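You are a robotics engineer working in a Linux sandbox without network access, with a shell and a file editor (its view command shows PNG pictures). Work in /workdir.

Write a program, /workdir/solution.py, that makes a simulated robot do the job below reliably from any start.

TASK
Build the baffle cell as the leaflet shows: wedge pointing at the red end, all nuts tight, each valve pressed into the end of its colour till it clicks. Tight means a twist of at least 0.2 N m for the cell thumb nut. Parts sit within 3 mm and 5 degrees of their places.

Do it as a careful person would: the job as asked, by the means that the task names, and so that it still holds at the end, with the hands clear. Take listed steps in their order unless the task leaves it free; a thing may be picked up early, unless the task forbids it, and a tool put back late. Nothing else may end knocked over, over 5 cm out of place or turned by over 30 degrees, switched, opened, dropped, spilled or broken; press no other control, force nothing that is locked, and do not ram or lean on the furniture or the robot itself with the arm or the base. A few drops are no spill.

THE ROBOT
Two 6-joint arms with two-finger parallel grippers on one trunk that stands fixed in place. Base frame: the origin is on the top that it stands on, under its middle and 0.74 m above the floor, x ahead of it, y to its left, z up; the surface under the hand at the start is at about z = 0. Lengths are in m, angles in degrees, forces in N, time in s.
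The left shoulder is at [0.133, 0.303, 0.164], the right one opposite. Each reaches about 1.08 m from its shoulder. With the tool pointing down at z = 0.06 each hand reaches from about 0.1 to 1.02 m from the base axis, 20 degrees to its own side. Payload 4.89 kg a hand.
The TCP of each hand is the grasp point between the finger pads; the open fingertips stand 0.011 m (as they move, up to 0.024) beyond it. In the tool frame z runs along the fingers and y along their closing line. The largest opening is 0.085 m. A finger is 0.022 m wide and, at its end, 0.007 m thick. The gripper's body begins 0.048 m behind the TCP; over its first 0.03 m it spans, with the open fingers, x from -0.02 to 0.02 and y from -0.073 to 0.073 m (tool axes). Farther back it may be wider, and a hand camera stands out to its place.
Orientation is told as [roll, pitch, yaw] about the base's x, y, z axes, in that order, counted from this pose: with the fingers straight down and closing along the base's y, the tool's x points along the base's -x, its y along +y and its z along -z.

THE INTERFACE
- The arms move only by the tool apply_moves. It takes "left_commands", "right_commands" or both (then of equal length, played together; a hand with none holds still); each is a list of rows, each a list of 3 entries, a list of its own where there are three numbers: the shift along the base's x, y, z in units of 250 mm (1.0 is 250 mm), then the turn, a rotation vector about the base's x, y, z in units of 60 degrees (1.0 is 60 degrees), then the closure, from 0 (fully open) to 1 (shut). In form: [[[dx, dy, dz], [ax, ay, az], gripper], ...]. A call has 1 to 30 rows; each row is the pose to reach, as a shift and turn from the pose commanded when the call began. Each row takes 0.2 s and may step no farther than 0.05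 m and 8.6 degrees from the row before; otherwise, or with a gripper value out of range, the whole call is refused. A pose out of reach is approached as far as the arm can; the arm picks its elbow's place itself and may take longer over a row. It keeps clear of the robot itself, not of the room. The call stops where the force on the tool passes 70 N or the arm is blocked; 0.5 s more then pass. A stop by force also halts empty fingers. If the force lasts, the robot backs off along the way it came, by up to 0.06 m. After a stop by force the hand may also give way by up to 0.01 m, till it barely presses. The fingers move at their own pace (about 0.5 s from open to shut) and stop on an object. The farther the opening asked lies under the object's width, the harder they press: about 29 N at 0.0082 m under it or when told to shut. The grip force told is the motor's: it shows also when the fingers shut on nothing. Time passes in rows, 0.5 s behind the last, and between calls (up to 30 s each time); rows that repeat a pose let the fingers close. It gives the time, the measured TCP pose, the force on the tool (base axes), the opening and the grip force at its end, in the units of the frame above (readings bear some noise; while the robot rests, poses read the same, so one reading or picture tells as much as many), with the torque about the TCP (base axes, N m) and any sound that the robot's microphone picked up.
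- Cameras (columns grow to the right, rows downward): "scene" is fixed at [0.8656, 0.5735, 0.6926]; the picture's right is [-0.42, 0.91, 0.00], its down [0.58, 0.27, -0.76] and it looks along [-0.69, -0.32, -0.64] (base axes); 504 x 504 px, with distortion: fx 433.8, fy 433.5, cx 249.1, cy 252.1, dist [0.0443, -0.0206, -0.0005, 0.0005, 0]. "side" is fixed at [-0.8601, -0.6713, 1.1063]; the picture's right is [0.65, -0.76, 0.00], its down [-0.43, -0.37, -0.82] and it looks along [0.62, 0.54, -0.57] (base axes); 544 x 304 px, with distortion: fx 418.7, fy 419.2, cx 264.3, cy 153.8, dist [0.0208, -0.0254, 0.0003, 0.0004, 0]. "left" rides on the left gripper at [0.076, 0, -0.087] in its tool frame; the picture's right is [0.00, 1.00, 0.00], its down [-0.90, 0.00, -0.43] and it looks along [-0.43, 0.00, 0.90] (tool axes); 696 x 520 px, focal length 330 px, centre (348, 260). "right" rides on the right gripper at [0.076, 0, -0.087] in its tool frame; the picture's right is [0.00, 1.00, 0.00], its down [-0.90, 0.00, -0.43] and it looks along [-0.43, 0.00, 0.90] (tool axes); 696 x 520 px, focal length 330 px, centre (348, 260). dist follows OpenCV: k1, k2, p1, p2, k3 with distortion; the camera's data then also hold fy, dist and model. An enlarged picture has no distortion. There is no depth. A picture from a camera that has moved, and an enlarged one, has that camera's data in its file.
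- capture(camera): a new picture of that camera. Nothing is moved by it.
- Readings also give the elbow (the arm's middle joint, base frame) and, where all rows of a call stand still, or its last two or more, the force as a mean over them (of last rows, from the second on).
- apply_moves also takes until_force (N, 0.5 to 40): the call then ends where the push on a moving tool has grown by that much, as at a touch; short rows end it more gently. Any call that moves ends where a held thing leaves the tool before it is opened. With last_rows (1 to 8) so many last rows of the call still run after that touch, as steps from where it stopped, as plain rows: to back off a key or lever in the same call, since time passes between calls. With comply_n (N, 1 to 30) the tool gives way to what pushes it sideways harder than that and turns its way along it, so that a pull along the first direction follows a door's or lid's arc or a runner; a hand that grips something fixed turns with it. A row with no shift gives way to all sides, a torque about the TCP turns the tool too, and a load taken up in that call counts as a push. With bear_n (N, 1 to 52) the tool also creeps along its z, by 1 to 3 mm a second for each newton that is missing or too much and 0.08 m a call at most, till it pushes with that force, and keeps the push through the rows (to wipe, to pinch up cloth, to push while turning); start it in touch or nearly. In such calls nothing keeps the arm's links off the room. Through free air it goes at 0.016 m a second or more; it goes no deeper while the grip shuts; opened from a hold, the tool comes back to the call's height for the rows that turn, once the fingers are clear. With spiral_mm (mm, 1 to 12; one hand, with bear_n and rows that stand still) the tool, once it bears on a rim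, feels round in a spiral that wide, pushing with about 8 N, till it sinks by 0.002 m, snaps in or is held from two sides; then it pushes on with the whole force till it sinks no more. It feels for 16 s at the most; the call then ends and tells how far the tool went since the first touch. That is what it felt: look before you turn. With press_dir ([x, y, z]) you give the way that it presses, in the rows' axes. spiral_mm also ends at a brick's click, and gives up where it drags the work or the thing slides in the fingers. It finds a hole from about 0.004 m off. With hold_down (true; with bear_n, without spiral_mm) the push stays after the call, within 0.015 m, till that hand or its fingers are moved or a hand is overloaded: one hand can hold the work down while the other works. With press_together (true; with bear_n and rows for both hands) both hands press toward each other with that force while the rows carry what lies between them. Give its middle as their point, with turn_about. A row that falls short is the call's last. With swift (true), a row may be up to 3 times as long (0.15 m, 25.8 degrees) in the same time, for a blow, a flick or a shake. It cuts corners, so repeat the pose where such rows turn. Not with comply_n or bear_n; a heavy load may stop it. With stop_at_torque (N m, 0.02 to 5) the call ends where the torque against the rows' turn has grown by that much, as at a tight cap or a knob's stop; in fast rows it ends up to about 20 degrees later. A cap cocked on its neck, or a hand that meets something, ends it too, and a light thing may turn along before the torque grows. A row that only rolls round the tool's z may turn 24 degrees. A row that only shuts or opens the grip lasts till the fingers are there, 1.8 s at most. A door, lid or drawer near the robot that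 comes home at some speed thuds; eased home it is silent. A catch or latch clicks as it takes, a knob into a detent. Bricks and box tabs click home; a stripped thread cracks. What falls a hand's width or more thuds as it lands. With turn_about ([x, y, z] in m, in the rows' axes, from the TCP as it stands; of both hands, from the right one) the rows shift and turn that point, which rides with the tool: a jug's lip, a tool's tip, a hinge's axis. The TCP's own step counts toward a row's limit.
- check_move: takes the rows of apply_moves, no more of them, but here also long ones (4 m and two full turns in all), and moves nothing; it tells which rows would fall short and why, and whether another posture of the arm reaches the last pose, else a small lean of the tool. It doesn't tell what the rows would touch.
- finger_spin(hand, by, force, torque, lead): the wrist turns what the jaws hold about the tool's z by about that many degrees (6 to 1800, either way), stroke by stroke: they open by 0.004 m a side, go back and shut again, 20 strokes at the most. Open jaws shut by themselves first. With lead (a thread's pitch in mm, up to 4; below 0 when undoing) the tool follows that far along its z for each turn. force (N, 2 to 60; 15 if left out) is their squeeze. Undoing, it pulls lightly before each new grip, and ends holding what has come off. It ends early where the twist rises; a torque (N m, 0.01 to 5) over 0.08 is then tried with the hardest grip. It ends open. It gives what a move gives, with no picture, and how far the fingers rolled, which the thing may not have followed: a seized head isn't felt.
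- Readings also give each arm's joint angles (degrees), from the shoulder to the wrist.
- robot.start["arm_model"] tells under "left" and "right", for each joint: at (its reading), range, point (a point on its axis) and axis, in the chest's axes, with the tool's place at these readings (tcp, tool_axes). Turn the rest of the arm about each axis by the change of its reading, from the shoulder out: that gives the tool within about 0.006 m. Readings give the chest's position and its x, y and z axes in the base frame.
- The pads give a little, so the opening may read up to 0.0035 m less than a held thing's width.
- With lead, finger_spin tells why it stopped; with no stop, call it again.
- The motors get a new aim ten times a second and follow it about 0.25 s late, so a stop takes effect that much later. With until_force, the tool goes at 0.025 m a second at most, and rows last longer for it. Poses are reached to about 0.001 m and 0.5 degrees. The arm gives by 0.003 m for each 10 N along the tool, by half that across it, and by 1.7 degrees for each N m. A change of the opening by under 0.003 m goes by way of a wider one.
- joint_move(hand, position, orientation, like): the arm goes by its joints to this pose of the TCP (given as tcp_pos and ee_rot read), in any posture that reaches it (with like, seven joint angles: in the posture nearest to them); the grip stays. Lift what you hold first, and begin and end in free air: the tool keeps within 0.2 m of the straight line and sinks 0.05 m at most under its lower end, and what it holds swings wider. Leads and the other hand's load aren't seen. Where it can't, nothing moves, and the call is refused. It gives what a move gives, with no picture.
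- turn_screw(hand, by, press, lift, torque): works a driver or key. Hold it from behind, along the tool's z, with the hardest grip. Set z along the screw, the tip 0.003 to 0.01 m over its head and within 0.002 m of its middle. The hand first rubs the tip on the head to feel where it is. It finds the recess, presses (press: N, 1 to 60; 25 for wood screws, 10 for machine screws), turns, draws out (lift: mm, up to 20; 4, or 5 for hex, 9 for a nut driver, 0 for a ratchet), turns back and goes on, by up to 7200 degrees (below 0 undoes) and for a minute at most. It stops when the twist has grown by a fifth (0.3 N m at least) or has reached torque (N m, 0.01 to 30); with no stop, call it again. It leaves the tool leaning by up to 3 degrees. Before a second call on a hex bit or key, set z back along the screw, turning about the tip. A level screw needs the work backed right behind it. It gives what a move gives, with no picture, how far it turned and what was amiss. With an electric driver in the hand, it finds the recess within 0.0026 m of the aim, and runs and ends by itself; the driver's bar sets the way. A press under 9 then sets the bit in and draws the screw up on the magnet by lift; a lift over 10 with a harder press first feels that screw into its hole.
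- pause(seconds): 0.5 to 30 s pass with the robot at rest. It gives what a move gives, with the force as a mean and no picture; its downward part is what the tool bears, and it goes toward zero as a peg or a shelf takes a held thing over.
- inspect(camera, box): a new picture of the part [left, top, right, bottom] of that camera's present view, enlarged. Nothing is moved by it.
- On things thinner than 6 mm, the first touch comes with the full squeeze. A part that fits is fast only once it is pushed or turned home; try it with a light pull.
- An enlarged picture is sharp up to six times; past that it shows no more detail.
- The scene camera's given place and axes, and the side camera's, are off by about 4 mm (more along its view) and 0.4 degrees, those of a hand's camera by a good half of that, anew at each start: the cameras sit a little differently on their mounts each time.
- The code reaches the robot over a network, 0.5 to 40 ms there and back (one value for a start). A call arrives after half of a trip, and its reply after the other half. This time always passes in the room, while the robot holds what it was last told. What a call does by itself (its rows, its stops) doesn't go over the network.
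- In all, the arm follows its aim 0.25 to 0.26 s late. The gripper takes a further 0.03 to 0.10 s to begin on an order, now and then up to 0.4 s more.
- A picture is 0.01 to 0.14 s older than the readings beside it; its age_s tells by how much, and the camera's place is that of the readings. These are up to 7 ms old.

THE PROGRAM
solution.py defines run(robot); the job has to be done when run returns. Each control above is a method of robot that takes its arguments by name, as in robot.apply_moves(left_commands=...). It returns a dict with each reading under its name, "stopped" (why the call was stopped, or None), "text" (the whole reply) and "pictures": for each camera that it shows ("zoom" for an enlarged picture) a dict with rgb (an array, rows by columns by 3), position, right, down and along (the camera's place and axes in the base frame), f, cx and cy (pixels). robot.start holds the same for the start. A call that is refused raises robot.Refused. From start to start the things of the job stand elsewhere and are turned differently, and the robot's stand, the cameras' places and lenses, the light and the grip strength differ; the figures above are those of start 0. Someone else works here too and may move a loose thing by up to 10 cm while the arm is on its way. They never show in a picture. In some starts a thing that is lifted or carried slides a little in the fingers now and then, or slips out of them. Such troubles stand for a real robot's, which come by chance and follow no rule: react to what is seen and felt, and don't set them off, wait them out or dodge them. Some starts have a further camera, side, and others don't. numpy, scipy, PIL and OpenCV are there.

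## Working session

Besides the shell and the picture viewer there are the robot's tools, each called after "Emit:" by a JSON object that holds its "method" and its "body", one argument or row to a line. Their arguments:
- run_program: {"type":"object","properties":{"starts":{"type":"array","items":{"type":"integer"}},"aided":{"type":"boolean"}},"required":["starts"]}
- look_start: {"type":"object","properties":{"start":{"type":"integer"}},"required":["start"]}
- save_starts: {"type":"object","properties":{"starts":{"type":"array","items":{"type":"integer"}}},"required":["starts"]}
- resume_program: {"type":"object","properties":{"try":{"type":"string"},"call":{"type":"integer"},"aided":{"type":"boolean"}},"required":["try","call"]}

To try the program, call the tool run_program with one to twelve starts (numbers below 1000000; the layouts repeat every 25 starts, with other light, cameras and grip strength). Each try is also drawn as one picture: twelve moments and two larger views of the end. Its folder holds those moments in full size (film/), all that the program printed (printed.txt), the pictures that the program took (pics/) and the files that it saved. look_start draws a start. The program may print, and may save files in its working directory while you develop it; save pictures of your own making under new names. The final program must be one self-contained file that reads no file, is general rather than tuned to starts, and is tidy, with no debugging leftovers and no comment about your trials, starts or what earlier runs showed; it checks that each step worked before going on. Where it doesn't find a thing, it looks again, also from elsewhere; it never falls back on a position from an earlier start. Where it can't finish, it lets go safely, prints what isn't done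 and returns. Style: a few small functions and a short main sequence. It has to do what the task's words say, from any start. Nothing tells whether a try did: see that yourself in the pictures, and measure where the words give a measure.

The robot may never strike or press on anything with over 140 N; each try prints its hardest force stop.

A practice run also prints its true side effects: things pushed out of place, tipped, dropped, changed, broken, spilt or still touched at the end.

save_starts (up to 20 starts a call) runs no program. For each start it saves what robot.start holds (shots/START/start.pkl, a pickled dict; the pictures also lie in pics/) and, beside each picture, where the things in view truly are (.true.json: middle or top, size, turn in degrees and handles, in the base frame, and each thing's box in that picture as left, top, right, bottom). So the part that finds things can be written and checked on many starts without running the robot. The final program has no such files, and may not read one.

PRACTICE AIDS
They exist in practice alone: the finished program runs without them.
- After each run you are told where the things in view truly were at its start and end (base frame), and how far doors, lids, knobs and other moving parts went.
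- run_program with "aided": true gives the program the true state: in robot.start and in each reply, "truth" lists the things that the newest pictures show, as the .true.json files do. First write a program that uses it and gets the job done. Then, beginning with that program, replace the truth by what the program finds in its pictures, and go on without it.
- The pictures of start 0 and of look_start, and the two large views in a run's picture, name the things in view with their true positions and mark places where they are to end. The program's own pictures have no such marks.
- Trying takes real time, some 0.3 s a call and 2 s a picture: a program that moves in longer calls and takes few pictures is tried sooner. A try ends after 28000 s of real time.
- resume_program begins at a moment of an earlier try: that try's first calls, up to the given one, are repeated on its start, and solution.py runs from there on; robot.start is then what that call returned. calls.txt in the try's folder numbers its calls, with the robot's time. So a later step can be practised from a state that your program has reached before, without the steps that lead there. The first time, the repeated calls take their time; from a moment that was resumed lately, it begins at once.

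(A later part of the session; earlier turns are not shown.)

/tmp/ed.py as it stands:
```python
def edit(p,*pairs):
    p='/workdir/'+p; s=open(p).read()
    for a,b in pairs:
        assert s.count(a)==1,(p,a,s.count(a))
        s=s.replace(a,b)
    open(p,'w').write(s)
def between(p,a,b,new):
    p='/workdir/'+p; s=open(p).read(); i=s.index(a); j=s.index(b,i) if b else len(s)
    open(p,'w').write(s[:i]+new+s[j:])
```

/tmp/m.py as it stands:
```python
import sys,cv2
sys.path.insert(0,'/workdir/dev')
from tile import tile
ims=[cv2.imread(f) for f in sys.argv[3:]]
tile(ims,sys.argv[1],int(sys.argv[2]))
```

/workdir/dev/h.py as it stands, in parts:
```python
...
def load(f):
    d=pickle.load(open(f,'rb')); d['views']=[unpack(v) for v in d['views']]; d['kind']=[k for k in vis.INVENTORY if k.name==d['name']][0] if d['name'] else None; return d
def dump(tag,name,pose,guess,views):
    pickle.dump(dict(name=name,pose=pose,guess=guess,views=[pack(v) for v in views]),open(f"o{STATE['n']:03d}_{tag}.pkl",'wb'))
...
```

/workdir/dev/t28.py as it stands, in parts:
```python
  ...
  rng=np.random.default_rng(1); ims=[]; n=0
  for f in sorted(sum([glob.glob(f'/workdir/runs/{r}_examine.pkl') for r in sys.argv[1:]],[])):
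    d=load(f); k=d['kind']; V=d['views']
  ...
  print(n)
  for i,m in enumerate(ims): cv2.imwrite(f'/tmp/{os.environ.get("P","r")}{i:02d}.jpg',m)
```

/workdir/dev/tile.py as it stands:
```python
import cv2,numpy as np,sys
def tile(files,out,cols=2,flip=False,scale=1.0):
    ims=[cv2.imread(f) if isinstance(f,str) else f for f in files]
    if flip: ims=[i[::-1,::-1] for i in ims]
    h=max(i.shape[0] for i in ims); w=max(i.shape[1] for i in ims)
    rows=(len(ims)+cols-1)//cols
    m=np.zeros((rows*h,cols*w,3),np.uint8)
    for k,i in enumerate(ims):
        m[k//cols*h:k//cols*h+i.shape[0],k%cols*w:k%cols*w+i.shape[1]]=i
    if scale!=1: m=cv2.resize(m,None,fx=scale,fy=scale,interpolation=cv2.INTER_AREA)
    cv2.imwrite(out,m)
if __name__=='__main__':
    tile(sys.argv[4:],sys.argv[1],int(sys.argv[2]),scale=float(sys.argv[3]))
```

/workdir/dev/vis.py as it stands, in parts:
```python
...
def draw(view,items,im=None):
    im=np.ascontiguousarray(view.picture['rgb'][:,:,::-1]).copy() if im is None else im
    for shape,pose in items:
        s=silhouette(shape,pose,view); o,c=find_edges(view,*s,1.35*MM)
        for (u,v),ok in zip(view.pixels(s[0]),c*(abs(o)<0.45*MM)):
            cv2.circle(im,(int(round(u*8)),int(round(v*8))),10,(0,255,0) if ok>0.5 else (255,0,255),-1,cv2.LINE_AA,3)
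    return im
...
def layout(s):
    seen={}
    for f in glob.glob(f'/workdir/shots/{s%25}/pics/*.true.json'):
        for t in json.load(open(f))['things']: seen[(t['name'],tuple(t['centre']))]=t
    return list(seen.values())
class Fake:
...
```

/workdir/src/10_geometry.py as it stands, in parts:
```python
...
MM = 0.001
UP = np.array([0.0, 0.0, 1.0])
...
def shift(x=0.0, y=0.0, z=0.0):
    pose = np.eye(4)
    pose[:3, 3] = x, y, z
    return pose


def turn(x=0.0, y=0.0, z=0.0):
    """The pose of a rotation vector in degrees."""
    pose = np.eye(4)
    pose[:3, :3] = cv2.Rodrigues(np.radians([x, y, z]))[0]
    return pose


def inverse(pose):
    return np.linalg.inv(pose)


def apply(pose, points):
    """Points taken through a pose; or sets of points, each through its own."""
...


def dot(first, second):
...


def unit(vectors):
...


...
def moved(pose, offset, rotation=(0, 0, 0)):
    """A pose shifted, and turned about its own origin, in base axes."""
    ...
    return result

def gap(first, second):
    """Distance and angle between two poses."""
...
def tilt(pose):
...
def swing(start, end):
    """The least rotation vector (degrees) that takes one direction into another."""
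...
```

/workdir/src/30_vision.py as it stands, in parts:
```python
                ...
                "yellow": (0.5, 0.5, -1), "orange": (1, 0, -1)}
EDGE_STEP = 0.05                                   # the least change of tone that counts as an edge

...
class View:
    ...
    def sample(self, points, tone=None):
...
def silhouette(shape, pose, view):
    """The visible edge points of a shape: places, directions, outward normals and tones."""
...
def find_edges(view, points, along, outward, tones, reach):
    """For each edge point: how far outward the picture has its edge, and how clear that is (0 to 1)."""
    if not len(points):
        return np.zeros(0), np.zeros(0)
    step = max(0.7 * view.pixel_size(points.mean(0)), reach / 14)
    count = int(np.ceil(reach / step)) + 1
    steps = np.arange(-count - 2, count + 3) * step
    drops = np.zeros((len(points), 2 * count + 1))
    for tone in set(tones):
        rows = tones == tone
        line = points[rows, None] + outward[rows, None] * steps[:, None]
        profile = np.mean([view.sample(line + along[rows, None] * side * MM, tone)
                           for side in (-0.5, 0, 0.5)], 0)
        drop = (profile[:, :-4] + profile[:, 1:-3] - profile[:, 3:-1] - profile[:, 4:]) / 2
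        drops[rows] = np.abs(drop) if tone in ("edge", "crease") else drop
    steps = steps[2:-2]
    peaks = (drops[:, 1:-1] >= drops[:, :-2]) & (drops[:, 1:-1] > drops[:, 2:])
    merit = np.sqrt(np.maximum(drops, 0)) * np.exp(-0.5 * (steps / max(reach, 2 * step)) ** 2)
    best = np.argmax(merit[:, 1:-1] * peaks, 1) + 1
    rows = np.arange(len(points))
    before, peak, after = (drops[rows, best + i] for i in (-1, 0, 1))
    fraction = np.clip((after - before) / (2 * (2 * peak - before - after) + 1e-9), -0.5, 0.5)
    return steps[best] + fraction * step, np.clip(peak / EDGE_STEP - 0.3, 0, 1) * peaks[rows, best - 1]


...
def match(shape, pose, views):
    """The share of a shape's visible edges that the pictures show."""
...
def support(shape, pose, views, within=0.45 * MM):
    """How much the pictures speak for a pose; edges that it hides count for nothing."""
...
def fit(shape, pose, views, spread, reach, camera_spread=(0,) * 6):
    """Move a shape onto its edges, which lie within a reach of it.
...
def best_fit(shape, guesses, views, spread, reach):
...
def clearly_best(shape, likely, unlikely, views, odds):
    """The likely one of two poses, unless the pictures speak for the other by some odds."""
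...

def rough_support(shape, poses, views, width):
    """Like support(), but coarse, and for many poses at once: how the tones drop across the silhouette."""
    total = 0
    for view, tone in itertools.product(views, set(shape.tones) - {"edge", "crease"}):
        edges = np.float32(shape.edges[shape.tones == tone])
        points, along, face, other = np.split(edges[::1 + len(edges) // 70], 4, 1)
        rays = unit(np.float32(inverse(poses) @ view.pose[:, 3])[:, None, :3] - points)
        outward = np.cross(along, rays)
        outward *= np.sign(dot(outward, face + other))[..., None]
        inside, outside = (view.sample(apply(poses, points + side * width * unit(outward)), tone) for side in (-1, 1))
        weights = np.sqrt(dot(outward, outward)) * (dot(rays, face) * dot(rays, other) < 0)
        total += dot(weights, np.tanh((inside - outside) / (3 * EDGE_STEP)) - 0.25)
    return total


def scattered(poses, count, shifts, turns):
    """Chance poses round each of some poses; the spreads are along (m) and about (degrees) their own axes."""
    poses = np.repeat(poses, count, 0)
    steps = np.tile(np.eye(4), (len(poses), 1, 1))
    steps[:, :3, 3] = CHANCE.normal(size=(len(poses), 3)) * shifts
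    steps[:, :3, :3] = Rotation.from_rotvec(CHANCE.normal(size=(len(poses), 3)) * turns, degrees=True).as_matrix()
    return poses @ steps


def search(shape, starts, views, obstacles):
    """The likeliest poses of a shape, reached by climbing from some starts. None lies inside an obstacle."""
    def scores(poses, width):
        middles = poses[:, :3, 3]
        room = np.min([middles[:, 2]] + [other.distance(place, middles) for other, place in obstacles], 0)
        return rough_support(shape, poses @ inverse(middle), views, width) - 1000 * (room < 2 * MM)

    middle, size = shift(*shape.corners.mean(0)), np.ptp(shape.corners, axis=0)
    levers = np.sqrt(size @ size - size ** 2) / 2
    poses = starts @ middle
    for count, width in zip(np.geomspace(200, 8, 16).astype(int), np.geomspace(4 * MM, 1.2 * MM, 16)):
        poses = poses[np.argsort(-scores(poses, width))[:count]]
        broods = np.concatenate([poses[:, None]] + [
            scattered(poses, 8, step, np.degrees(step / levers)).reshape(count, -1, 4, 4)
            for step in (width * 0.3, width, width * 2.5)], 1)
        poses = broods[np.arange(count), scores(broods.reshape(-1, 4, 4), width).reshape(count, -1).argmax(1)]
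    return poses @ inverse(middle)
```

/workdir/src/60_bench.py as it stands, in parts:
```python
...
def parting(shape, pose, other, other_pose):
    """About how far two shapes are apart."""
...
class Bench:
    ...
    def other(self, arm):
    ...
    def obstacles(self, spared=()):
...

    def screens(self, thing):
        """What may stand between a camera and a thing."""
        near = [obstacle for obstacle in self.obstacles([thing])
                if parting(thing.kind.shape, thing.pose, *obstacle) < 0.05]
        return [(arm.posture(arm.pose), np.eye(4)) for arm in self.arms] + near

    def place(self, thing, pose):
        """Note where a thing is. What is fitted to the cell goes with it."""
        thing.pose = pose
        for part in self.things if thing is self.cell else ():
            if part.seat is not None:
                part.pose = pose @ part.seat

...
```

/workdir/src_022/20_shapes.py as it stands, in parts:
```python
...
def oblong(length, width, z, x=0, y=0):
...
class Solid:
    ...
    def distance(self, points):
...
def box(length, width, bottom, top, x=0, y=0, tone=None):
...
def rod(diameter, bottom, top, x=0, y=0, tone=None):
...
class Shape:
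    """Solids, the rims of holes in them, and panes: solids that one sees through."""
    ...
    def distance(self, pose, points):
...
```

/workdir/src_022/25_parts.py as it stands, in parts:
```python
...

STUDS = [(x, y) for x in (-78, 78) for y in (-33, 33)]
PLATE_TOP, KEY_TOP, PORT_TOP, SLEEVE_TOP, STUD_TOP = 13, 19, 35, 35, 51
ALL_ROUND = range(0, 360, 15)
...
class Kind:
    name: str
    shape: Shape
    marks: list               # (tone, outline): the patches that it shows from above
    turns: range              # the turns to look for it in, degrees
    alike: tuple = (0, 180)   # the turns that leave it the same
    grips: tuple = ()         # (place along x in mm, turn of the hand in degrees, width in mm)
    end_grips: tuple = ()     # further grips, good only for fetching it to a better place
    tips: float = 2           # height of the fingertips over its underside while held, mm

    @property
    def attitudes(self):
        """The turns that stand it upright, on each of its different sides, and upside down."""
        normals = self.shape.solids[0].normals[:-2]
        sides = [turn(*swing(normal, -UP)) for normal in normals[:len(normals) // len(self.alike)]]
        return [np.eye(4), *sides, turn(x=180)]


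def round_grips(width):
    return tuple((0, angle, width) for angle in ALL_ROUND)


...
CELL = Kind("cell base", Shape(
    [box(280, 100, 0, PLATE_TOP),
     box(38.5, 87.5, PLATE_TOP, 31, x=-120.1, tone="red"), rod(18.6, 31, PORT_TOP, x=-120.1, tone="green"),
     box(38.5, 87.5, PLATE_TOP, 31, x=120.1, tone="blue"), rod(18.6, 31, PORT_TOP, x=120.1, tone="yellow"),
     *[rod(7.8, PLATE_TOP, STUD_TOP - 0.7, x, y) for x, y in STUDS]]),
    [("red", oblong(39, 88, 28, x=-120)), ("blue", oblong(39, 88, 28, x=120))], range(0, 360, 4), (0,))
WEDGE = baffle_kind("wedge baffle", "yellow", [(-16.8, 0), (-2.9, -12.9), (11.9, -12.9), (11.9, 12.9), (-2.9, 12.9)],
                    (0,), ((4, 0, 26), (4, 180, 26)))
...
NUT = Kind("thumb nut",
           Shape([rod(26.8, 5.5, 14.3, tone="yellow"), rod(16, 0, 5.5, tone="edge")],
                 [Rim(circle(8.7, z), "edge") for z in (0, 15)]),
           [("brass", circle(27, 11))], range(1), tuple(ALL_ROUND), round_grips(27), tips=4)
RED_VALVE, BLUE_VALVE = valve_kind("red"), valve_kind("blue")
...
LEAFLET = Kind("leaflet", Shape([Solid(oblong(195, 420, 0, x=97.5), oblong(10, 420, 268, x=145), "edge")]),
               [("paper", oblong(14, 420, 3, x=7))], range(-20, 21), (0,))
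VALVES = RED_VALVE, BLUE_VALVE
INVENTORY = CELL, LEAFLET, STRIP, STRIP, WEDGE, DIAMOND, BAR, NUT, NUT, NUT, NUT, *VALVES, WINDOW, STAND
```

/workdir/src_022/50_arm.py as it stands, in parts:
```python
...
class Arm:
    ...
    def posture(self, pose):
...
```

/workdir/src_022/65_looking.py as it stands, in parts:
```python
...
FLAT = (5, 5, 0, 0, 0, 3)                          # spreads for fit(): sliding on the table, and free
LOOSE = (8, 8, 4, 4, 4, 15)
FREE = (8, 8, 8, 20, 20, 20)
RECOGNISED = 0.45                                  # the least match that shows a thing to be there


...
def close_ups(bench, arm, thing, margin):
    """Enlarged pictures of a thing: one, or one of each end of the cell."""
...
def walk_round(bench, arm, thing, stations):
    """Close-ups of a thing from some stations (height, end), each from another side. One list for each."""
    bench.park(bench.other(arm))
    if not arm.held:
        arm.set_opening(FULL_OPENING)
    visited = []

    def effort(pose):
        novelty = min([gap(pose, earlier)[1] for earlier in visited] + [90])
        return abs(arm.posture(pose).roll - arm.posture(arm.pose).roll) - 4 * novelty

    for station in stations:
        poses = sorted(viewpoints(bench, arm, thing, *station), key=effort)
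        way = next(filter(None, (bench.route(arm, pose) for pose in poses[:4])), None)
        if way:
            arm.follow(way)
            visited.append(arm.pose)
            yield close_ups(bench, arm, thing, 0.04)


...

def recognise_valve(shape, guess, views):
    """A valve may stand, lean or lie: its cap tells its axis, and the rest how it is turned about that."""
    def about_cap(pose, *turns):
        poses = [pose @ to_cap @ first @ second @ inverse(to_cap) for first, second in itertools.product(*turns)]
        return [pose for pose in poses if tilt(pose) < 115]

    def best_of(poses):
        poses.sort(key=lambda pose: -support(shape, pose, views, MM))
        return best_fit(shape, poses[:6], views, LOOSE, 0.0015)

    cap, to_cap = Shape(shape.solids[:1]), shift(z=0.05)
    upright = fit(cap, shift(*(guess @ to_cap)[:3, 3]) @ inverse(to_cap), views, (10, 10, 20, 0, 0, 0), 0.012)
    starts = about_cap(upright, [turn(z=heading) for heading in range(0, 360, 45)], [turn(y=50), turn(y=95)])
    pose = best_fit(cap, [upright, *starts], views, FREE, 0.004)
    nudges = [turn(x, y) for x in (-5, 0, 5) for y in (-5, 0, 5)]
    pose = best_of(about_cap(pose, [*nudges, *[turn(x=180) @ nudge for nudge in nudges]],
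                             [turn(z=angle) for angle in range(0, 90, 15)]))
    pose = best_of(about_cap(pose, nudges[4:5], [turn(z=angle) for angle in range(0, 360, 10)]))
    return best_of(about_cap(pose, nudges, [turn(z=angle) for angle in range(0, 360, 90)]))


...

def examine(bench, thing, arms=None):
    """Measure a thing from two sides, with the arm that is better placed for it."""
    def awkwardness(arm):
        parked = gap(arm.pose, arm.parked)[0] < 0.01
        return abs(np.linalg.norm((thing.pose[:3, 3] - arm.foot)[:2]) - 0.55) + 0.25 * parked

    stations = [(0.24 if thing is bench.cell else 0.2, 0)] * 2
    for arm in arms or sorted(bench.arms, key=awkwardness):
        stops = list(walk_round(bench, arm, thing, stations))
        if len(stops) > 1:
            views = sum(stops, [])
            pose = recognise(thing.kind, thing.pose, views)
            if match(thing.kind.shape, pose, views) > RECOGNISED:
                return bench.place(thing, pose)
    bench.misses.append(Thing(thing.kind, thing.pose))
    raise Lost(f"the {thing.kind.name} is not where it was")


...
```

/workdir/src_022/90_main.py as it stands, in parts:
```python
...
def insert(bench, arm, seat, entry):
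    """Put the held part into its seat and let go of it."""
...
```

```bash
cd /workdir/runs; grep -E "things|choose spacer" 022_start159/log.txt | sed -n '3,9p' | cut -c1-330; python3 /tmp/m.py /tmp/x.jpg 2 022_start159/o043_confirm.jpg 022_start159/o062_confirm.jpg ; python3 - <<'EOF'
import sys; sys.path.insert(0,'/workdir/dev')
from vis import *
for t in layout(159):
    if 'strip' in t['name'] or 'window' in t['name']: print(t['name'],t['centre'],t['yaw'])
print(Fake(9).start['arm_model']['right']['point'][0])
EOF
```

```text
[ 523.8 #303] choose spacer strip ('right', np.float64(7.3), array([-27. ,   0. ,  26.2]), array([  0., 180.,   0.])) 0.5
[ 593.4 #347] choose spacer strip ('right', np.float64(4.9), array([-27. ,   0. ,  26.2]), array([  0., 180.,   0.])) 0.1
[ 656.0 #377] o044 things 12.9 [('cell base', 218, 48, 0), ('leaflet', 518, 93, 0), ('spacer strip', 254, 411, 0), ('thumb nut', 470, -159, 0), ('thumb nut', 179, -54, 0), ('thumb nut', 335, -171, 0), ('thumb nut', 317, -291, 0), ('red valve', 416, -6, 4), ('blue valve', 356, 147, 4), ('window', 332, 321, 0), ('fitting stand', 4
[ 728.9 #409] choose spacer strip ('right', np.float64(4.0), array([-27. ,   0. ,  26.2]), array([  0., 180.,   0.])) 0.4
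[ 801.5 #442] o050 things 12.4 [('cell base', 218, 48, 0), ('leaflet', 518, 93, 0), ('spacer strip', 254, 411, 0), ('thumb nut', 335, -171, 0), ('thumb nut', 470, -159, 0), ('thumb nut', 317, -291, 0), ('thumb nut', 179, -54, 0), ('red valve', 416, -6, 4), ('blue valve', 356, 147, 4), ('window', 332, 321, 0), ('fitting stand', 4
[ 873.5 #474] choose spacer strip ('right', np.float64(3.9), array([-27. ,   0. ,  26.2]), array([  0., 180.,   0.])) 0.4
[ 942.4 #505] o056 things 10.4 [('cell base', 218, 48, 0), ('leaflet', 518, 96, 0), ('spacer strip', 254, 411, 0), ('thumb nut', 179, -54, 0), ('thumb nut', 470, -159, 0), ('thumb nut', 317, -291, 0), ('thumb nut', 335, -171, 0), ('red valve', 416, -6, 4), ('blue valve', 356, 147, 4), ('window', 332, 321, 0), ('fitting stand', 4
black spacer strip [0.255, 0.411, 0.005] -90.0
black spacer strip [0.182, 0.253, 0.005] 94.0
clear cell window [0.333, 0.321, 0.015] -86.0
[0.06, -0.42, 0.0]
```

View /tmp/x.jpg

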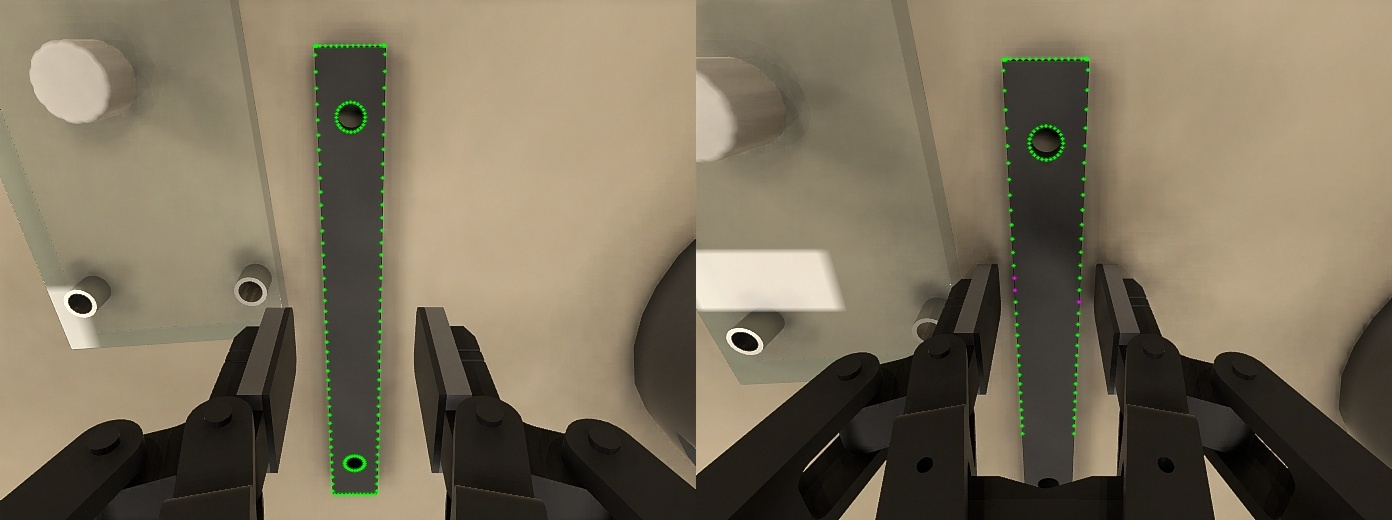

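```bash
cd /workdir; cat > /tmp/e1.py <<'EOF'
import sys; sys.path.insert(0,'/tmp')
from ed import *
between('src/30_vision.py','def search(',None,'''def search(shape, guess, views, obstacles):
    """Likely poses of a shape within some centimetres of a guess, however it lies, and clear of obstacles.

    Many chance poses climb toward better support, and the weaker ones drop out on the way.
    """
    def scores(poses, width):
        points = apply(poses, core)
        room = np.min([points[..., 2]] + [other.distance(place, points) for other, place in obstacles], (0, 2))
        return rough_support(shape, poses @ inverse(middle), views, width) - 1000 * (room < 0)

    body, size = shape.solids[0].corners, np.ptp(shape.corners, axis=0)
    middle, core = shift(*body.mean(0)), body[::len(body) // 8] - body.mean(0)
    core = np.vstack([core - np.clip(core, -2.5 * MM, 2.5 * MM), np.zeros(3)])
    leverage = np.degrees(2 / np.sqrt(size @ size - size ** 2))  # degrees that move its ends by a metre
    poses = np.vstack([scattered([guess @ middle], 7000, 0.025, 0.035 * leverage * axes) for axes in (UP, 1)])
    for count, width in zip(np.geomspace(200, 10, 16).astype(int), np.geomspace(4 * MM, 1.2 * MM, 16)):
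        poses = poses[np.argsort(-scores(poses, width))[:count]]
        steps = width * np.repeat([0, 0.3, 1, 2.5], [1, 8, 8, 8])
        broods = np.stack([scattered(poses, 1, step, step * leverage) for step in steps], 1)
        poses = broods[np.arange(count), scores(broods.reshape(-1, 4, 4), width).reshape(count, -1).argmax(1)]
    return poses @ inverse(middle)
''')
between('src/25_parts.py','\n    @property\n    def attitudes','\n\ndef round_grips','')
edit('src/25_parts.py',
('STUDS = [(x, y) for x in (-78, 78) for y in (-33, 33)]\n','STUDS, KEYS = [(x, y) for x in (-78, 78) for y in (-33, 33)], (-52, 0, 52)\n'),
('''     *[rod(7.8, PLATE_TOP, STUD_TOP - 0.7, x, y) for x, y in STUDS]]),''','''     *[rod(7.8, PLATE_TOP, STUD_TOP - 0.7, x, y) for x, y in STUDS],
     *[box(10.5, 4.5, PLATE_TOP, KEY_TOP, x) for x in KEYS]]),'''),
('VALVES = RED_VALVE, BLUE_VALVE\nINVENTORY = CELL, LEAFLET, ','LOGBOOK = Kind("logbook", Shape([box(215, 165, 0, 14, tone="edge")]), [("red", oblong(210, 145, 14))], range(0, 180, 5))\nVALVES = RED_VALVE, BLUE_VALVE\nINVENTORY = CELL, LEAFLET, LOGBOOK, '))
between('src/65_looking.py','def recognise_valve','def examine','''def turned_about(shape, poses, *turns):
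    """Each of some poses turned in all combinations of some turns, about the middle of a shape's main body."""
    middle = shift(*shape.solids[0].corners.mean(0))
    return [pose @ middle @ functools.reduce(np.matmul, combination) @ inverse(middle)
            for pose in poses for combination in itertools.product(*turns)]


def recognise_valve(shape, guess, views, obstacles):
    """A valve may stand, lean or lie: its cap tells its axis, and the rest how it is turned about that."""
    def best_of(pose, *turns):
        poses = [pose for pose in turned_about(shape, [pose], *turns) if tilt(pose) < 115]
        poses.sort(key=lambda pose: -support(shape, pose, views, MM))
        return best_fit(shape, poses[:6], views, LOOSE, 0.0015)

    def spins(*angles):
        return [turn(z=angle) for angle in range(*angles)]

    cap = Shape(shape.solids[:1])
    pose = best_fit(cap, search(cap, guess, views, obstacles), views, FREE, 0.003)
    starts = turned_about(cap, [pose], spins(0, 180, 45), [turn(y=-50), turn(y=50), turn(y=90)])
    leans = [turn(x, y) for x in (-5, 0, 5) for y in (-5, 0, 5)]
    pose = best_of(best_fit(cap, [pose, *starts], views, FREE, 0.004), EITHER_WAY_UP, leans, spins(0, 90, 15))
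    return best_of(best_of(pose, spins(0, 360, 10)), leans, spins(0, 360, 90))


def levelled(shape, pose, views):
    """A pose laid flat, unless the pictures clearly show it to be tilted."""
    if tilt(pose) > 12:
        return pose
    flat = moved(pose, UP * -pose[2, 3] * (pose[2, 3] < 2 * MM), swing(pose[:3, 2], UP))
    flat = fit(shape, flat, views, FLAT, 0.002)
    return flat if tilt(pose) < 3 else clearly_best(shape, flat, pose, views, 1.25)


def recognise(kind, guess, views, obstacles):
    """The pose of a thing that some views show at a guess, or somewhere round it."""
    shape = kind.shape
    if kind is CELL:
        return fit(shape, guess, views, FLAT, 0.012)
    poses = [levelled(shape, fit(shape, guess, views, LOOSE, reach), views) for reach in (0.0015, 0.008)]
    near = clearly_best(shape, *poses, views, 1)
    if kind in VALVES:
        return clearly_best(shape, near, levelled(shape, recognise_valve(shape, near, views, obstacles), views), views, 1)
    if match(shape, near, views) > 0.9:
        return near
    poses = turned_about(shape, search(shape, guess, views, obstacles), EITHER_WAY_UP)
    poses = [pose for pose in poses if tilt(pose) < 100 or kind is NUT]
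    found = levelled(shape, best_fit(shape, [near, *poses], views, FREE, 0.003), views)
    return clearly_best(shape, near, found, views, 1.1 if tilt(found) < 1 else 1.3)


''')
edit('src/65_looking.py',
('RECOGNISED = 0.45                                  # the least match that shows a thing to be there\n','''RECOGNISED, RECOGNISED_TUMBLED = 0.45, 0.57        # the least match that shows a thing to be there
EITHER_WAY_UP = np.eye(4), turn(x=180)
'''),
('''            pose = recognise(thing.kind, thing.pose, views)
            if match(thing.kind.shape, pose, views) > RECOGNISED:
''','''            pose = recognise(thing.kind, thing.pose, views, bench.neighbours(thing))
            tumbled = tilt(pose) > 15 and thing.kind not in VALVES
            if match(thing.kind.shape, pose, views) > (RECOGNISED_TUMBLED if tumbled else RECOGNISED):
'''),
('yield close_ups(bench, arm, thing, 0.04)','yield close_ups(bench, arm, thing, 0.06)'))
between('src/60_bench.py','    def screens(','    def place','''    def neighbours(self, thing):
        return [obstacle for obstacle in self.obstacles([thing]) if parting(thing.kind.shape, thing.pose, *obstacle) < 0.08]

    def screens(self, thing):
        """What may stand between a camera and a thing."""
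        return [(arm.posture(arm.pose), np.eye(4)) for arm in self.arms] + self.neighbours(thing)

''')
EOF
python3 /tmp/e1.py; sed -n 18,24p src/25_parts.py; python3 - <<'EOF'
import sys; sys.path.insert(0,'/workdir/dev')
from vis import *
for s in range(0,25,4):
  for t in layout(s):
    if 'logbook' in t['name']: print(s,{k:v for k,v in t.items() if k in('centre','yaw','size','foot_top_z')})
EOF
cat > dev/t10.py <<'EOF'
"""re-run recognise on examine dumps; J=mm of disturbance of the guess"""
import h,time
from vis import *
ims=[]; rng=np.random.default_rng(int(os.environ.get('S',0))); J=float(os.environ.get('J',0))*MM; share=float(os.environ.get('F',1)); n=0; T=0
for f in sorted(sum([glob.glob(f'/workdir/runs/{r}_examine.pkl') for r in sys.argv[2:]],[])):
    d=h.load(f); names=sys.argv[1].split(',')
    if not any(a in d['name'] for a in names) or d['name']=='cell base': continue
    k=d['kind']; V=d['views']; m0=match(k.shape,d['pose'],V)
    if m0<0.3 or (rng.random()>share and tilt(d['pose'])<3 and d['pose'][2,3]<.002): continue
    obst=[(s,p) for s,p in V[0].screens if isinstance(s,Shape)][1:]
    t0=time.process_time(); P=recognise(k,moved(d['guess'],np.r_[rng.normal(size=2)*J,0]),V,obst); dt=time.process_time()-t0; n+=1; T+=dt
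    c=lambda P:apply(P,k.shape.solids[0].corners).mean(0)
    dist=np.linalg.norm(c(P)-c(d['pose']))/MM
    ch=dist>1.3 or abs(tilt(P)-tilt(d['pose']))>3 or (k in (*VALVES,WEDGE) and gap(P,d['pose'])[1]>5)
    if ch or os.environ.get('ALL'):
      print(len(ims),f.split('runs/')[1][:-12].replace('_start','_'),d['name'],'was',round(m0,2),round(d['pose'][2,3]/MM),round(tilt(d['pose'])),'now',round(match(k.shape,P,V),2),(P[:3,3]/MM).round(),round(tilt(P)),'d',round(dist,1),round(gap(P,d['pose'])[1]),flush=True)
      ims.append(np.hstack([draw(v,[(k.shape,P)]) for v in V]))
print(n,'cases',round(T/max(n,1),1),'s')
for i,m in enumerate(ims): cv2.imwrite(f'/tmp/{os.environ.get("P","r")}{i:02d}.jpg',m)
EOF
cd dev; (F=0.3 P=r timeout 570 python3 t10.py baffle,nut,window '020*/*' '022*/*' > /tmp/a.txt 2>&1 & P=s F=0.3 timeout 570 python3 t10.py strip '020*/*' '022*/*' > /tmp/b.txt 2>&1; wait; cat /tmp/a.txt /tmp/b.txt)
```

```text
    tips: float = 2           # height of the fingertips over its underside while held, mm


def round_grips(width):
    return tuple((0, angle, width) for angle in ALL_ROUND)


0 {'centre': [0.595, 0.68, 0.007], 'size': [0.15, 0.21, 0.014], 'yaw': -86.0, 'foot_top_z': [0.0, 0.014]}
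4 {'centre': [0.595, 0.38, 0.007], 'size': [0.15, 0.21, 0.014], 'yaw': -86.0, 'foot_top_z': [0.0, 0.014]}
8 {'centre': [0.595, 0.68, 0.007], 'size': [0.15, 0.21, 0.014], 'yaw': -86.0, 'foot_top_z': [0.0, 0.014]}
12 {'centre': [0.595, 0.43, 0.007], 'size': [0.15, 0.21, 0.014], 'yaw': -86.0, 'foot_top_z': [0.0, 0.014]}
16 {'centre': [0.595, 0.48, 0.007], 'size': [0.15, 0.21, 0.014], 'yaw': -86.0, 'foot_top_z': [0.0, 0.014]}
20 {'centre': [0.595, 0.68, 0.007], 'size': [0.15, 0.21, 0.014], 'yaw': -86.0, 'foot_top_z': [0.0, 0.014]}
24 {'centre': [0.595, 0.48, 0.007], 'size': [0.15, 0.21, 0.014], 'yaw': -86.0, 'foot_top_z': [0.0, 0.014]}
0 020_125/o006 wedge baffle was 0.97 0 5 now 0.91 [86. 99. -0.] 0 d 0.4 5
1 020_127/o027 bar baffle was 0.51 16 0 now 0.94 [135. 158.  17.] 24 d 0.3 24
2 020_127/o033 bar baffle was 0.54 16 0 now 0.95 [135. 158.  17.] 24 d 0.5 24
3 020_127/o039 bar baffle was 0.55 16 0 now 0.94 [135. 159.  17.] 24 d 0.2 24
4 020_127/o045 bar baffle was 0.52 16 0 now 0.94 [135. 159.  17.] 24 d 0.4 24
5 020_127/o051 bar baffle was 0.51 16 0 now 0.93 [135. 158.  17.] 24 d 0.5 178
6 020_132/o013 diamond baffle was 0.86 1 3 now 0.75 [289. -59.   0.] 0 d 0.7 3
7 022_154/o098 thumb nut was 0.5 4 28 now 0.79 [507. -57.   0.] 0 d 3.2 86
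8 022_159/o006 wedge baffle was 0.94 -1 4 now 0.93 [ 109. -203.   -0.] 0 d 1.2 4
9 022_163/o006 wedge baffle was 0.96 -1 4 now 0.92 [ 213. -304.   -0.] 0 d 1.5 5
10 022_163/o008 wedge baffle was 0.48 -1 94 now 0.96 [ 239. -404.    0.] 0 d 9.4 153
11 022_164/o062 window was 0.44 32 99 now 0.34 [477. 211.  33.] 36 d 17.9 168
12 022_164/o063 window was 0.37 29 99 now 0.36 [490. 186.  -6.] 6 d 21.4 163
13 022_164/o076 window was 0.32 7 85 now 0.34 [282. 124.  54.] 8 d 81.2 146
14 022_164/o077 window was 0.43 11 89 now 0.7 [284. 129.  51.] 0 d 78.5 142
15 022_166/o020 diamond baffle was 0.8 -1 4 now 0.73 [162. -94.  -0.] 0 d 1.1 4
16 022_169/o014 wedge baffle was 0.49 14 124 now 0.44 [363. 140.   8.] 46 d 2.0 87
17 022_169/o020 wedge baffle was 0.81 23 90 now 0.85 [286. 241.  24.] 89 d 1.1 180
18 022_171/o027 diamond baffle was 0.8 0 5 now 0.74 [196.  80.  -0.] 0 d 0.4 5
277 cases 1.2 s
0 020_126/o040 spacer strip was 0.77 13 0 now 0.76 [272. 293.  14.] 16 d 1.3 16
1 020_128/o043 spacer strip was 0.64 17 0 now 0.78 [258.  87.  14.] 0 d 3.4 0
2 020_130/o031 spacer strip was 0.47 0 0 now 0.98 [141. 561.  -0.] 0 d 26.1 0
3 020_130/o055 spacer strip was 0.59 18 4 now 0.75 [323. 316.  14.] 0 d 4.1 4
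4 020_130/o085 spacer strip was 0.66 17 4 now 0.84 [255. 311.  13.] 0 d 3.7 5
5 020_131/o033 spacer strip was 0.73 14 4 now 0.74 [335. 103.  13.] 0 d 0.9 4
6 020_131/o040 spacer strip was 0.61 16 4 now 0.77 [267. 105.  13.] 0 d 3.8 4
7 020_131/o052 spacer strip was 0.56 17 5 now 0.72 [268. 105.  13.] 0 d 3.8 5
8 020_145/o056 spacer strip was 0.64 16 5 now 0.71 [300. 348.  16.] 0 d 1.2 5
9 020_145/o062 spacer strip was 0.77 13 4 now 0.78 [300. 348.  13.] 0 d 0.1 4
10 020_147/o033 spacer strip was 0.69 14 5 now 0.7 [357. -39.  14.] 0 d 0.2 5
11 022_154/o055 spacer strip was 0.66 13 5 now 0.72 [233.  34.  13.] 0 d 24.3 5
12 022_159/o066 spacer strip was 0.83 22 177 now 0.64 [212.  16.  16.] 0 d 4.8 180
13 022_161/o050 spacer strip was 0.67 13 0 now 0.65 [163. -22.  16.] 0 d 3.3 0
14 022_162/o043 spacer strip was 0.81 23 178 now 0.74 [269.  77.  13.] 0 d 0.1 178
15 022_162/o051 spacer strip was 0.64 12 0 now 0.68 [269.  81.  14.] 28 d 2.1 28
16 022_171/o064 spacer strip was 0.71 0 78 now 0.68 [585. 597.  -0.] 73 d 0.9 180
17 022_171/o066 spacer strip was 0.56 3 81 now 0.57 [587. 579.   3.] 82 d 24.4 1
18 022_171/o068 spacer strip was 0.36 23 78 now 0.61 [598. 575.   9.] 77 d 18.1 14
19 022_171/o073 spacer strip was 0.47 -6 88 now 0.72 [590. 576.  20.] 96 d 26.6 176
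65 cases 2.0 s
```

```bash
cd /workdir; cat > /tmp/e1.py <<'EOF'
import sys; sys.path.insert(0,'/tmp')
from ed import *
edit('src/65_looking.py',
('''    poses = [levelled(shape, fit(shape, guess, views, LOOSE, reach), views) for reach in (0.0015, 0.008)]
    near = clearly_best(shape, *poses, views, 1)
''','''    slid, loose = (clearly_best(shape, *(fit(shape, guess, views, spread, reach) for reach in (0.002, 0.008)), views, 1)
                   for spread in (FLAT, LOOSE))
    near = clearly_best(shape, slid, levelled(shape, loose, views), views, 1.25)
'''),
('    return clearly_best(shape, near, found, views, 1.1 if tilt(found) < 1 else 1.3)\n','''    elsewhere = tilt(found) < 1 and gap(near, found)[0] > 0.008
    return clearly_best(shape, near, found, views, 1.05 if elsewhere else 1.35)
'''))
EOF
python3 /tmp/e1.py; cd dev; (F=0.25 P=r timeout 570 python3 t10.py valve '020*/*' '021*/*' '022_start162/*' > /tmp/a.txt 2>&1 & P=s F=0.3 timeout 570 python3 t10.py strip '020*/*' '022*/*' > /tmp/b.txt 2>&1; wait; cat /tmp/a.txt /tmp/b.txt)
```

```text
0 020_126/o113 blue valve was 0.45 22 4 now 0.51 [238. 412.  22.] 0 d 0.4 40
1 020_126/o118 blue valve was 0.31 12 34 now 0.68 [238. 412.  23.] 0 d 28.5 148
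2 020_131/o005 blue valve was 0.65 5 72 now 0.67 [390. 204.   2.] 68 d 0.5 4
3 020_131/o138 blue valve was 0.54 8 87 now 0.62 [384. 211.   6.] 84 d 0.6 12
4 020_131/o149 blue valve was 0.55 8 85 now 0.51 [387. 209.   9.] 87 d 0.4 8
5 020_131/o157 blue valve was 0.4 -38 7 now 0.57 [384. 210.   7.] 85 d 1.0 138
6 020_131/o159 blue valve was 0.52 17 95 now 0.62 [384. 210.   7.] 83 d 0.3 58
7 020_133/o022 blue valve was 0.51 0 0 now 0.56 [486. 389.  -0.] 0 d 0.1 179
8 021_131/o001 blue valve was 0.5 16 95 now 0.6 [384. 211.   7.] 84 d 0.2 59
9 021_131/o010 blue valve was 0.59 8 87 now 0.4 [392. 332.  22.] 104 d 0.7 85
86 cases 5.9 s
0 020_128/o043 spacer strip was 0.64 17 0 now 0.77 [258.  87.  13.] 0 d 4.5 0
1 020_128/o059 spacer strip was 0.72 15 0 now 0.77 [323. 101.  13.] 0 d 2.0 0
2 020_130/o031 spacer strip was 0.47 0 0 now 0.98 [141. 561.  -0.] 0 d 26.1 0
3 020_130/o055 spacer strip was 0.59 18 4 now 0.8 [323. 316.  13.] 0 d 4.7 4
4 020_130/o085 spacer strip was 0.66 17 4 now 0.84 [255. 311.  13.] 0 d 3.8 5
5 020_131/o033 spacer strip was 0.73 14 4 now 0.75 [335. 103.  13.] 0 d 1.3 4
6 020_131/o040 spacer strip was 0.61 16 4 now 0.77 [267. 105.  13.] 0 d 3.7 4
7 020_131/o052 spacer strip was 0.56 17 5 now 0.69 [268. 104.  13.] 0 d 4.2 5
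8 020_145/o056 spacer strip was 0.64 16 5 now 0.81 [300. 348.  13.] 0 d 2.8 5
9 020_145/o062 spacer strip was 0.77 13 4 now 0.78 [300. 348.  13.] 0 d 0.0 4
10 020_147/o033 spacer strip was 0.69 14 5 now 0.66 [357. -40.  13.] 0 d 0.9 5
11 022_154/o055 spacer strip was 0.66 13 5 now 0.73 [233.  34.  13.] 0 d 24.3 5
12 022_159/o066 spacer strip was 0.83 22 177 now 0.74 [212.  17.  13.] 0 d 3.0 180
13 022_159/o074 spacer strip was 0.69 12 0 now 0.76 [213.  16.  13.] 0 d 1.6 0
14 022_162/o043 spacer strip was 0.81 23 178 now 0.73 [269.  77.  13.] 0 d 0.1 178
15 022_171/o066 spacer strip was 0.56 3 81 now 0.48 [586. 579.  -0.] 78 d 25.5 3
16 022_171/o068 spacer strip was 0.36 23 78 now 0.61 [598. 575.   9.] 77 d 18.1 14
17 022_171/o073 spacer strip was 0.47 -6 88 now 0.72 [590. 576.  20.] 96 d 26.6 176
65 cases 2.4 s
```

```bash
cd /workdir/dev; cat > t29.py <<'EOF'
"""lying valves: repeat recognition from disturbed guesses"""
import h,time
from vis import *
rng=np.random.default_rng(int(sys.argv[1])); part=int(sys.argv[2]); out=[]; n=0; T=0; bad=0
F=[f for f in sorted(glob.glob('/workdir/runs/0[12]*/*_examine.pkl'))]
if not os.path.exists('/tmp/lying.pkl'):
    L=[]
    for f in F:
        d=pickle.load(open(f,'rb'))
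        if 'valve' in d['name'] and tilt(d['pose'])>20: L.append(f)
    pickle.dump(L,open('/tmp/lying.pkl','wb'))
for f in pickle.load(open('/tmp/lying.pkl','rb'))[part::2]:
    d=h.load(f); k=d['kind']; V=d['views']; m0=match(k.shape,d['pose'],V)
    if m0<0.5: continue
    obst=[(s,p) for s,p in V[0].screens if isinstance(s,Shape)][1:]; res=[]
    for rep in range(2):
        cap=apply(d['pose'],np.array([0,0,.05])); g=shift(*(cap+[rng.normal()*.012,rng.normal()*.012,-.05+rng.uniform(0,.02)]))
        t0=time.process_time(); P=recognise(k,g,V,obst); T+=time.process_time()-t0; n+=1
        m=match(k.shape,P,V); res.append((round(float(m),2),round(gap(P,d['pose'])[1]),round(tilt(P)))); bad+=m<m0-0.06
    if min(r[0] for r in res)<m0-0.06 or max(r[1] for r in res)>15: print(f.split('runs/')[1][:-12],round(m0,2),round(tilt(d['pose'])),res,flush=True)
print(n,'cases',bad,'bad',round(T/n,1),'s')
EOF
timeout 100 python3 t29.py 0 1000 2>/dev/null; python3 -c "import pickle;print(len(pickle.load(open('/tmp/lying.pkl','rb'))))"; (timeout 500 python3 t29.py 0 0 > /tmp/a.txt 2>&1 & timeout 500 python3 t29.py 0 1 > /tmp/b.txt 2>&1; wait; cat /tmp/a.txt /tmp/b.txt)
```

```text
Traceback (most recent call last):
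  File "/workdir/dev/t29.py", line 10, in <module>
    if 'valve' in d['name'] and tilt(d['pose'])>20: L.append(f)
                  ~^^^^^^^^
KeyError: 'name'
Traceback (most recent call last):
  File "/workdir/dev/t29.py", line 10, in <module>
    if 'valve' in d['name'] and tilt(d['pose'])>20: L.append(f)
                  ~^^^^^^^^
KeyError: 'name'Traceback (most recent call last):
  File "<string>", line 1, in <module>
    import pickle;print(len(pickle.load(open('/tmp/lying.pkl','rb'))))
                                        ~~~~^^^^^^^^^^^^^^^^^^^^^^^
FileNotFoundError: [Errno 2] No such file or directory: '/tmp/lying.pkl'
```

```bash
cd /workdir/dev; sed -i "s/if 'valve' in d\['name'\]/if 'valve' in d.get('name','')/" t29.py; timeout 100 python3 t29.py 0 1000; python3 -c "import pickle;print(len(pickle.load(open('/tmp/lying.pkl','rb'))))"; (timeout 480 python3 t29.py 0 0 > /tmp/a.txt 2>&1 & timeout 480 python3 t29.py 0 1 > /tmp/b.txt 2>&1; wait; cat /tmp/a.txt /tmp/b.txt)
```

```text
55
020_start131/o145 0.54 86 [(0.57, 82, 84), (0.55, 1, 85)]
020_start131/o153 0.56 85 [(0.59, 1, 85), (0.56, 80, 84)]
021_start131/o012 0.66 87 [(0.66, 0, 86), (0.34, 83, 111)]
32 cases 1 bad 6.6 s
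020_start131/o142 0.64 87 [(0.64, 2, 85), (0.63, 82, 83)]
020_start131/o146 0.64 86 [(0.63, 77, 83), (0.65, 2, 85)]
020_start131/o159 0.52 95 [(0.62, 58, 83), (0.62, 58, 83)]
021_start131/o001 0.5 95 [(0.51, 58, 92), (0.61, 60, 84)]
021_start131/o010 0.59 87 [(0.34, 64, 110), (0.34, 69, 110)]
28 cases 2 bad 6.7 sTraceback (most recent call last):
  File "/workdir/dev/t29.py", line 21, in <module>
    print(n,'cases',bad,'bad',round(T/n,1),'s')
                                    ~^~
ZeroDivisionError: division by zero
```

```bash
cd /workdir/dev; cat > /tmp/v.py <<'EOF'
import sys; sys.path.insert(0,'/workdir/dev')
import h
from vis import *
ims=[]
for f in ('021_start131/o010','020_start131/o146'):
    d=h.load(f'/workdir/runs/{f}_examine.pkl'); k=d['kind']; V=d['views']; obst=[(s,p) for s,p in V[0].screens if isinstance(s,Shape)][1:]
    cap=Shape(k.shape.solids[:1]); g=shift(*(apply(d['pose'],np.array([0,0,.05]))-[0,0,.04]))
    P=search(cap,g,V,obst); B=best_fit(cap,P,V,FREE,.003)
    print(f,d['pose'][:3,2],[p[:3,2].round(2).tolist() for p in P[:4]],B[:3,2],match(cap,B,V),match(cap,d['pose'],V))
    R=recognise(k,g,V,obst)
    for Q in (d['pose'],R):
        ims.append(np.hstack([draw(v,[(k.shape,Q)])[80:440,130:570] for v in V]))
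cv2.imwrite('/tmp/x.jpg',np.vstack([np.hstack(ims[:2]),np.hstack(ims[2:])]))
EOF
python3 /tmp/v.py
```

```text
021_start131/o010 [-0.491 -0.87   0.047] [[0.28, 0.81, 0.52], [0.59, 0.8, -0.12], [0.61, 0.78, -0.16], [-0.09, -0.11, 0.99]] [0.234 0.869 0.435] 0.785802881955169 0.6377384159946814
020_start131/o146 [-0.435 -0.898  0.062] [[-0.36, -0.8, 0.48], [0.31, 0.84, -0.45], [-0.53, -0.75, 0.39], [0.08, 0.21, 0.97]] [-0.497 -0.844  0.201] 0.8815524190016414 0.8571428571428571
```

View /tmp/x.jpg

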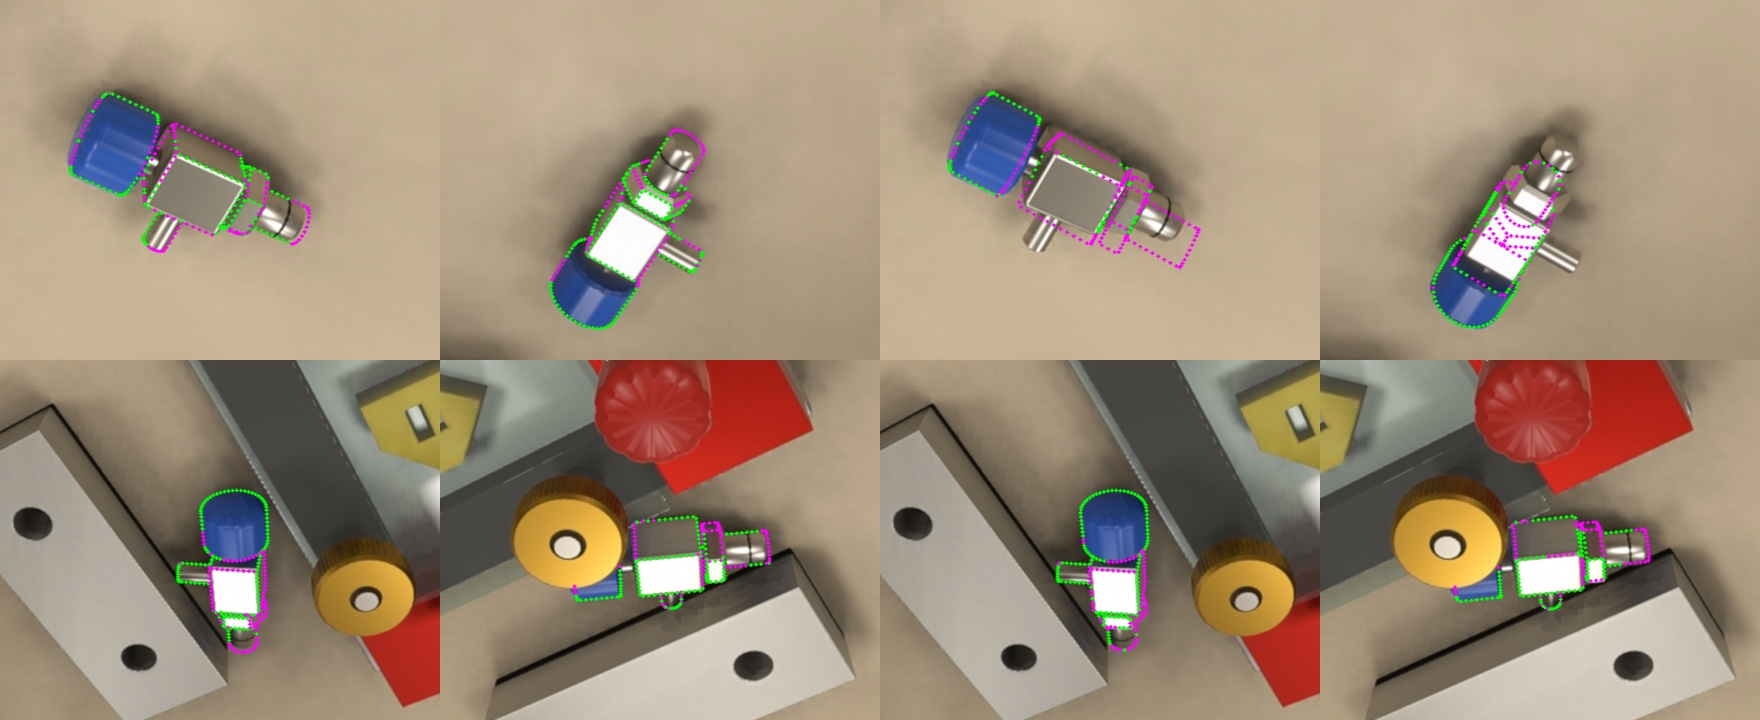

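```bash
cd /workdir; cat > /tmp/e1.py <<'EOF'
import sys; sys.path.insert(0,'/tmp')
from ed import *
between('src/30_vision.py','def rough_support','def scattered','''def rough_support(shape, poses, views, width):
    """Like support(), but coarse, and for many poses at once: how the tones drop across the silhouette."""
    total = 0
    for view, tone in itertools.product(views, sorted(set(shape.tones))):
        edges = np.float32(shape.edges[shape.tones == tone])
        points, along, face, other = np.split(edges[::1 + len(edges) // 70], 4, 1)
        rays = unit(np.float32(inverse(poses) @ view.pose[:, 3])[:, None, :3] - points)
        outward = np.cross(along, rays)
        outward *= np.sign(dot(outward, face + other))[..., None]
        step = unit(outward) * (0.4 * width if tone in EITHER_WAY else width)
        drops = view.sample(apply(poses, points - step), tone) - view.sample(apply(poses, points + step), tone)
        weights = np.sqrt(dot(outward, outward)) * (dot(rays, face) * dot(rays, other) < 0)
        clarity = np.tanh(drops / (3 * EDGE_STEP))
        total += dot(weights, 0.5 * np.abs(clarity) - 0.12 if tone in EITHER_WAY else clarity - 0.25)
    return total


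''')
edit('src/30_vision.py',
('EDGE_STEP = 0.05 ','EITHER_WAY = "edge", "crease"                      # tones of edges that may be lighter on either side\nEDGE_STEP = 0.05 '),
('if tone in ("edge", "crease") else drop','if tone in EITHER_WAY else drop'))
between('src/65_looking.py','def recognise_valve','def levelled','''def recognise_valve(shape, guess, views, obstacles):
    """A valve may stand, lean or lie. Its cap tells where it is, and the rest how it is turned."""
    def best_of(poses, *turns):
        poses = turned_about(shape, poses, *turns)
        poses.sort(key=lambda pose: 1000 * (apply(pose, shape.corners)[:, 2].min() < -0.004)
                   - support(shape, pose, views, MM))
        return [best_fit(shape, poses[:6], views, LOOSE, 0.0015)]

    def spins(*angles):
        return [turn(z=angle) for angle in range(*angles)]

    cap = Shape(shape.solids[:1])
    place = best_fit(cap, search(cap, guess, views, obstacles), views, FREE, 0.003) @ shift(z=0.05)
    upright = shift(*(place[:3, 3] - 0.05 * UP))
    poses = best_of([upright, *search(shape, upright, views, obstacles, 0.001, 100)], spins(0, 90, 15))
    leans = [turn(x, y) for x in (-5, 0, 5) for y in (-5, 0, 5)]
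    return best_of(best_of(poses, spins(0, 360, 10)), leans, spins(0, 360, 90))[0]


''')
edit('src/30_vision.py',
('def search(shape, guess, views, obstacles):','def search(shape, guess, views, obstacles, spread=0.025, turns=None):'),
('poses = np.vstack([scattered([guess @ middle], 7000, 0.025, 0.035 * leverage * axes) for axes in (UP, 1)])','poses = np.vstack([scattered([guess @ middle], 7000, spread, (turns or 0.035 * leverage) * axes) for axes in (UP, 1)])'))
EOF
python3 /tmp/e1.py; cd dev; (timeout 480 python3 t29.py 0 0 > /tmp/a.txt 2>&1 & timeout 480 python3 t29.py 0 1 > /tmp/b.txt 2>&1; wait; cat /tmp/a.txt /tmp/b.txt)
```

```text
32 cases 0 bad 10.8 s
020_start131/o159 0.52 95 [(0.62, 58, 83), (0.62, 58, 83)]
021_start131/o001 0.5 95 [(0.6, 59, 84), (0.6, 59, 84)]
28 cases 0 bad 11.1 s
```

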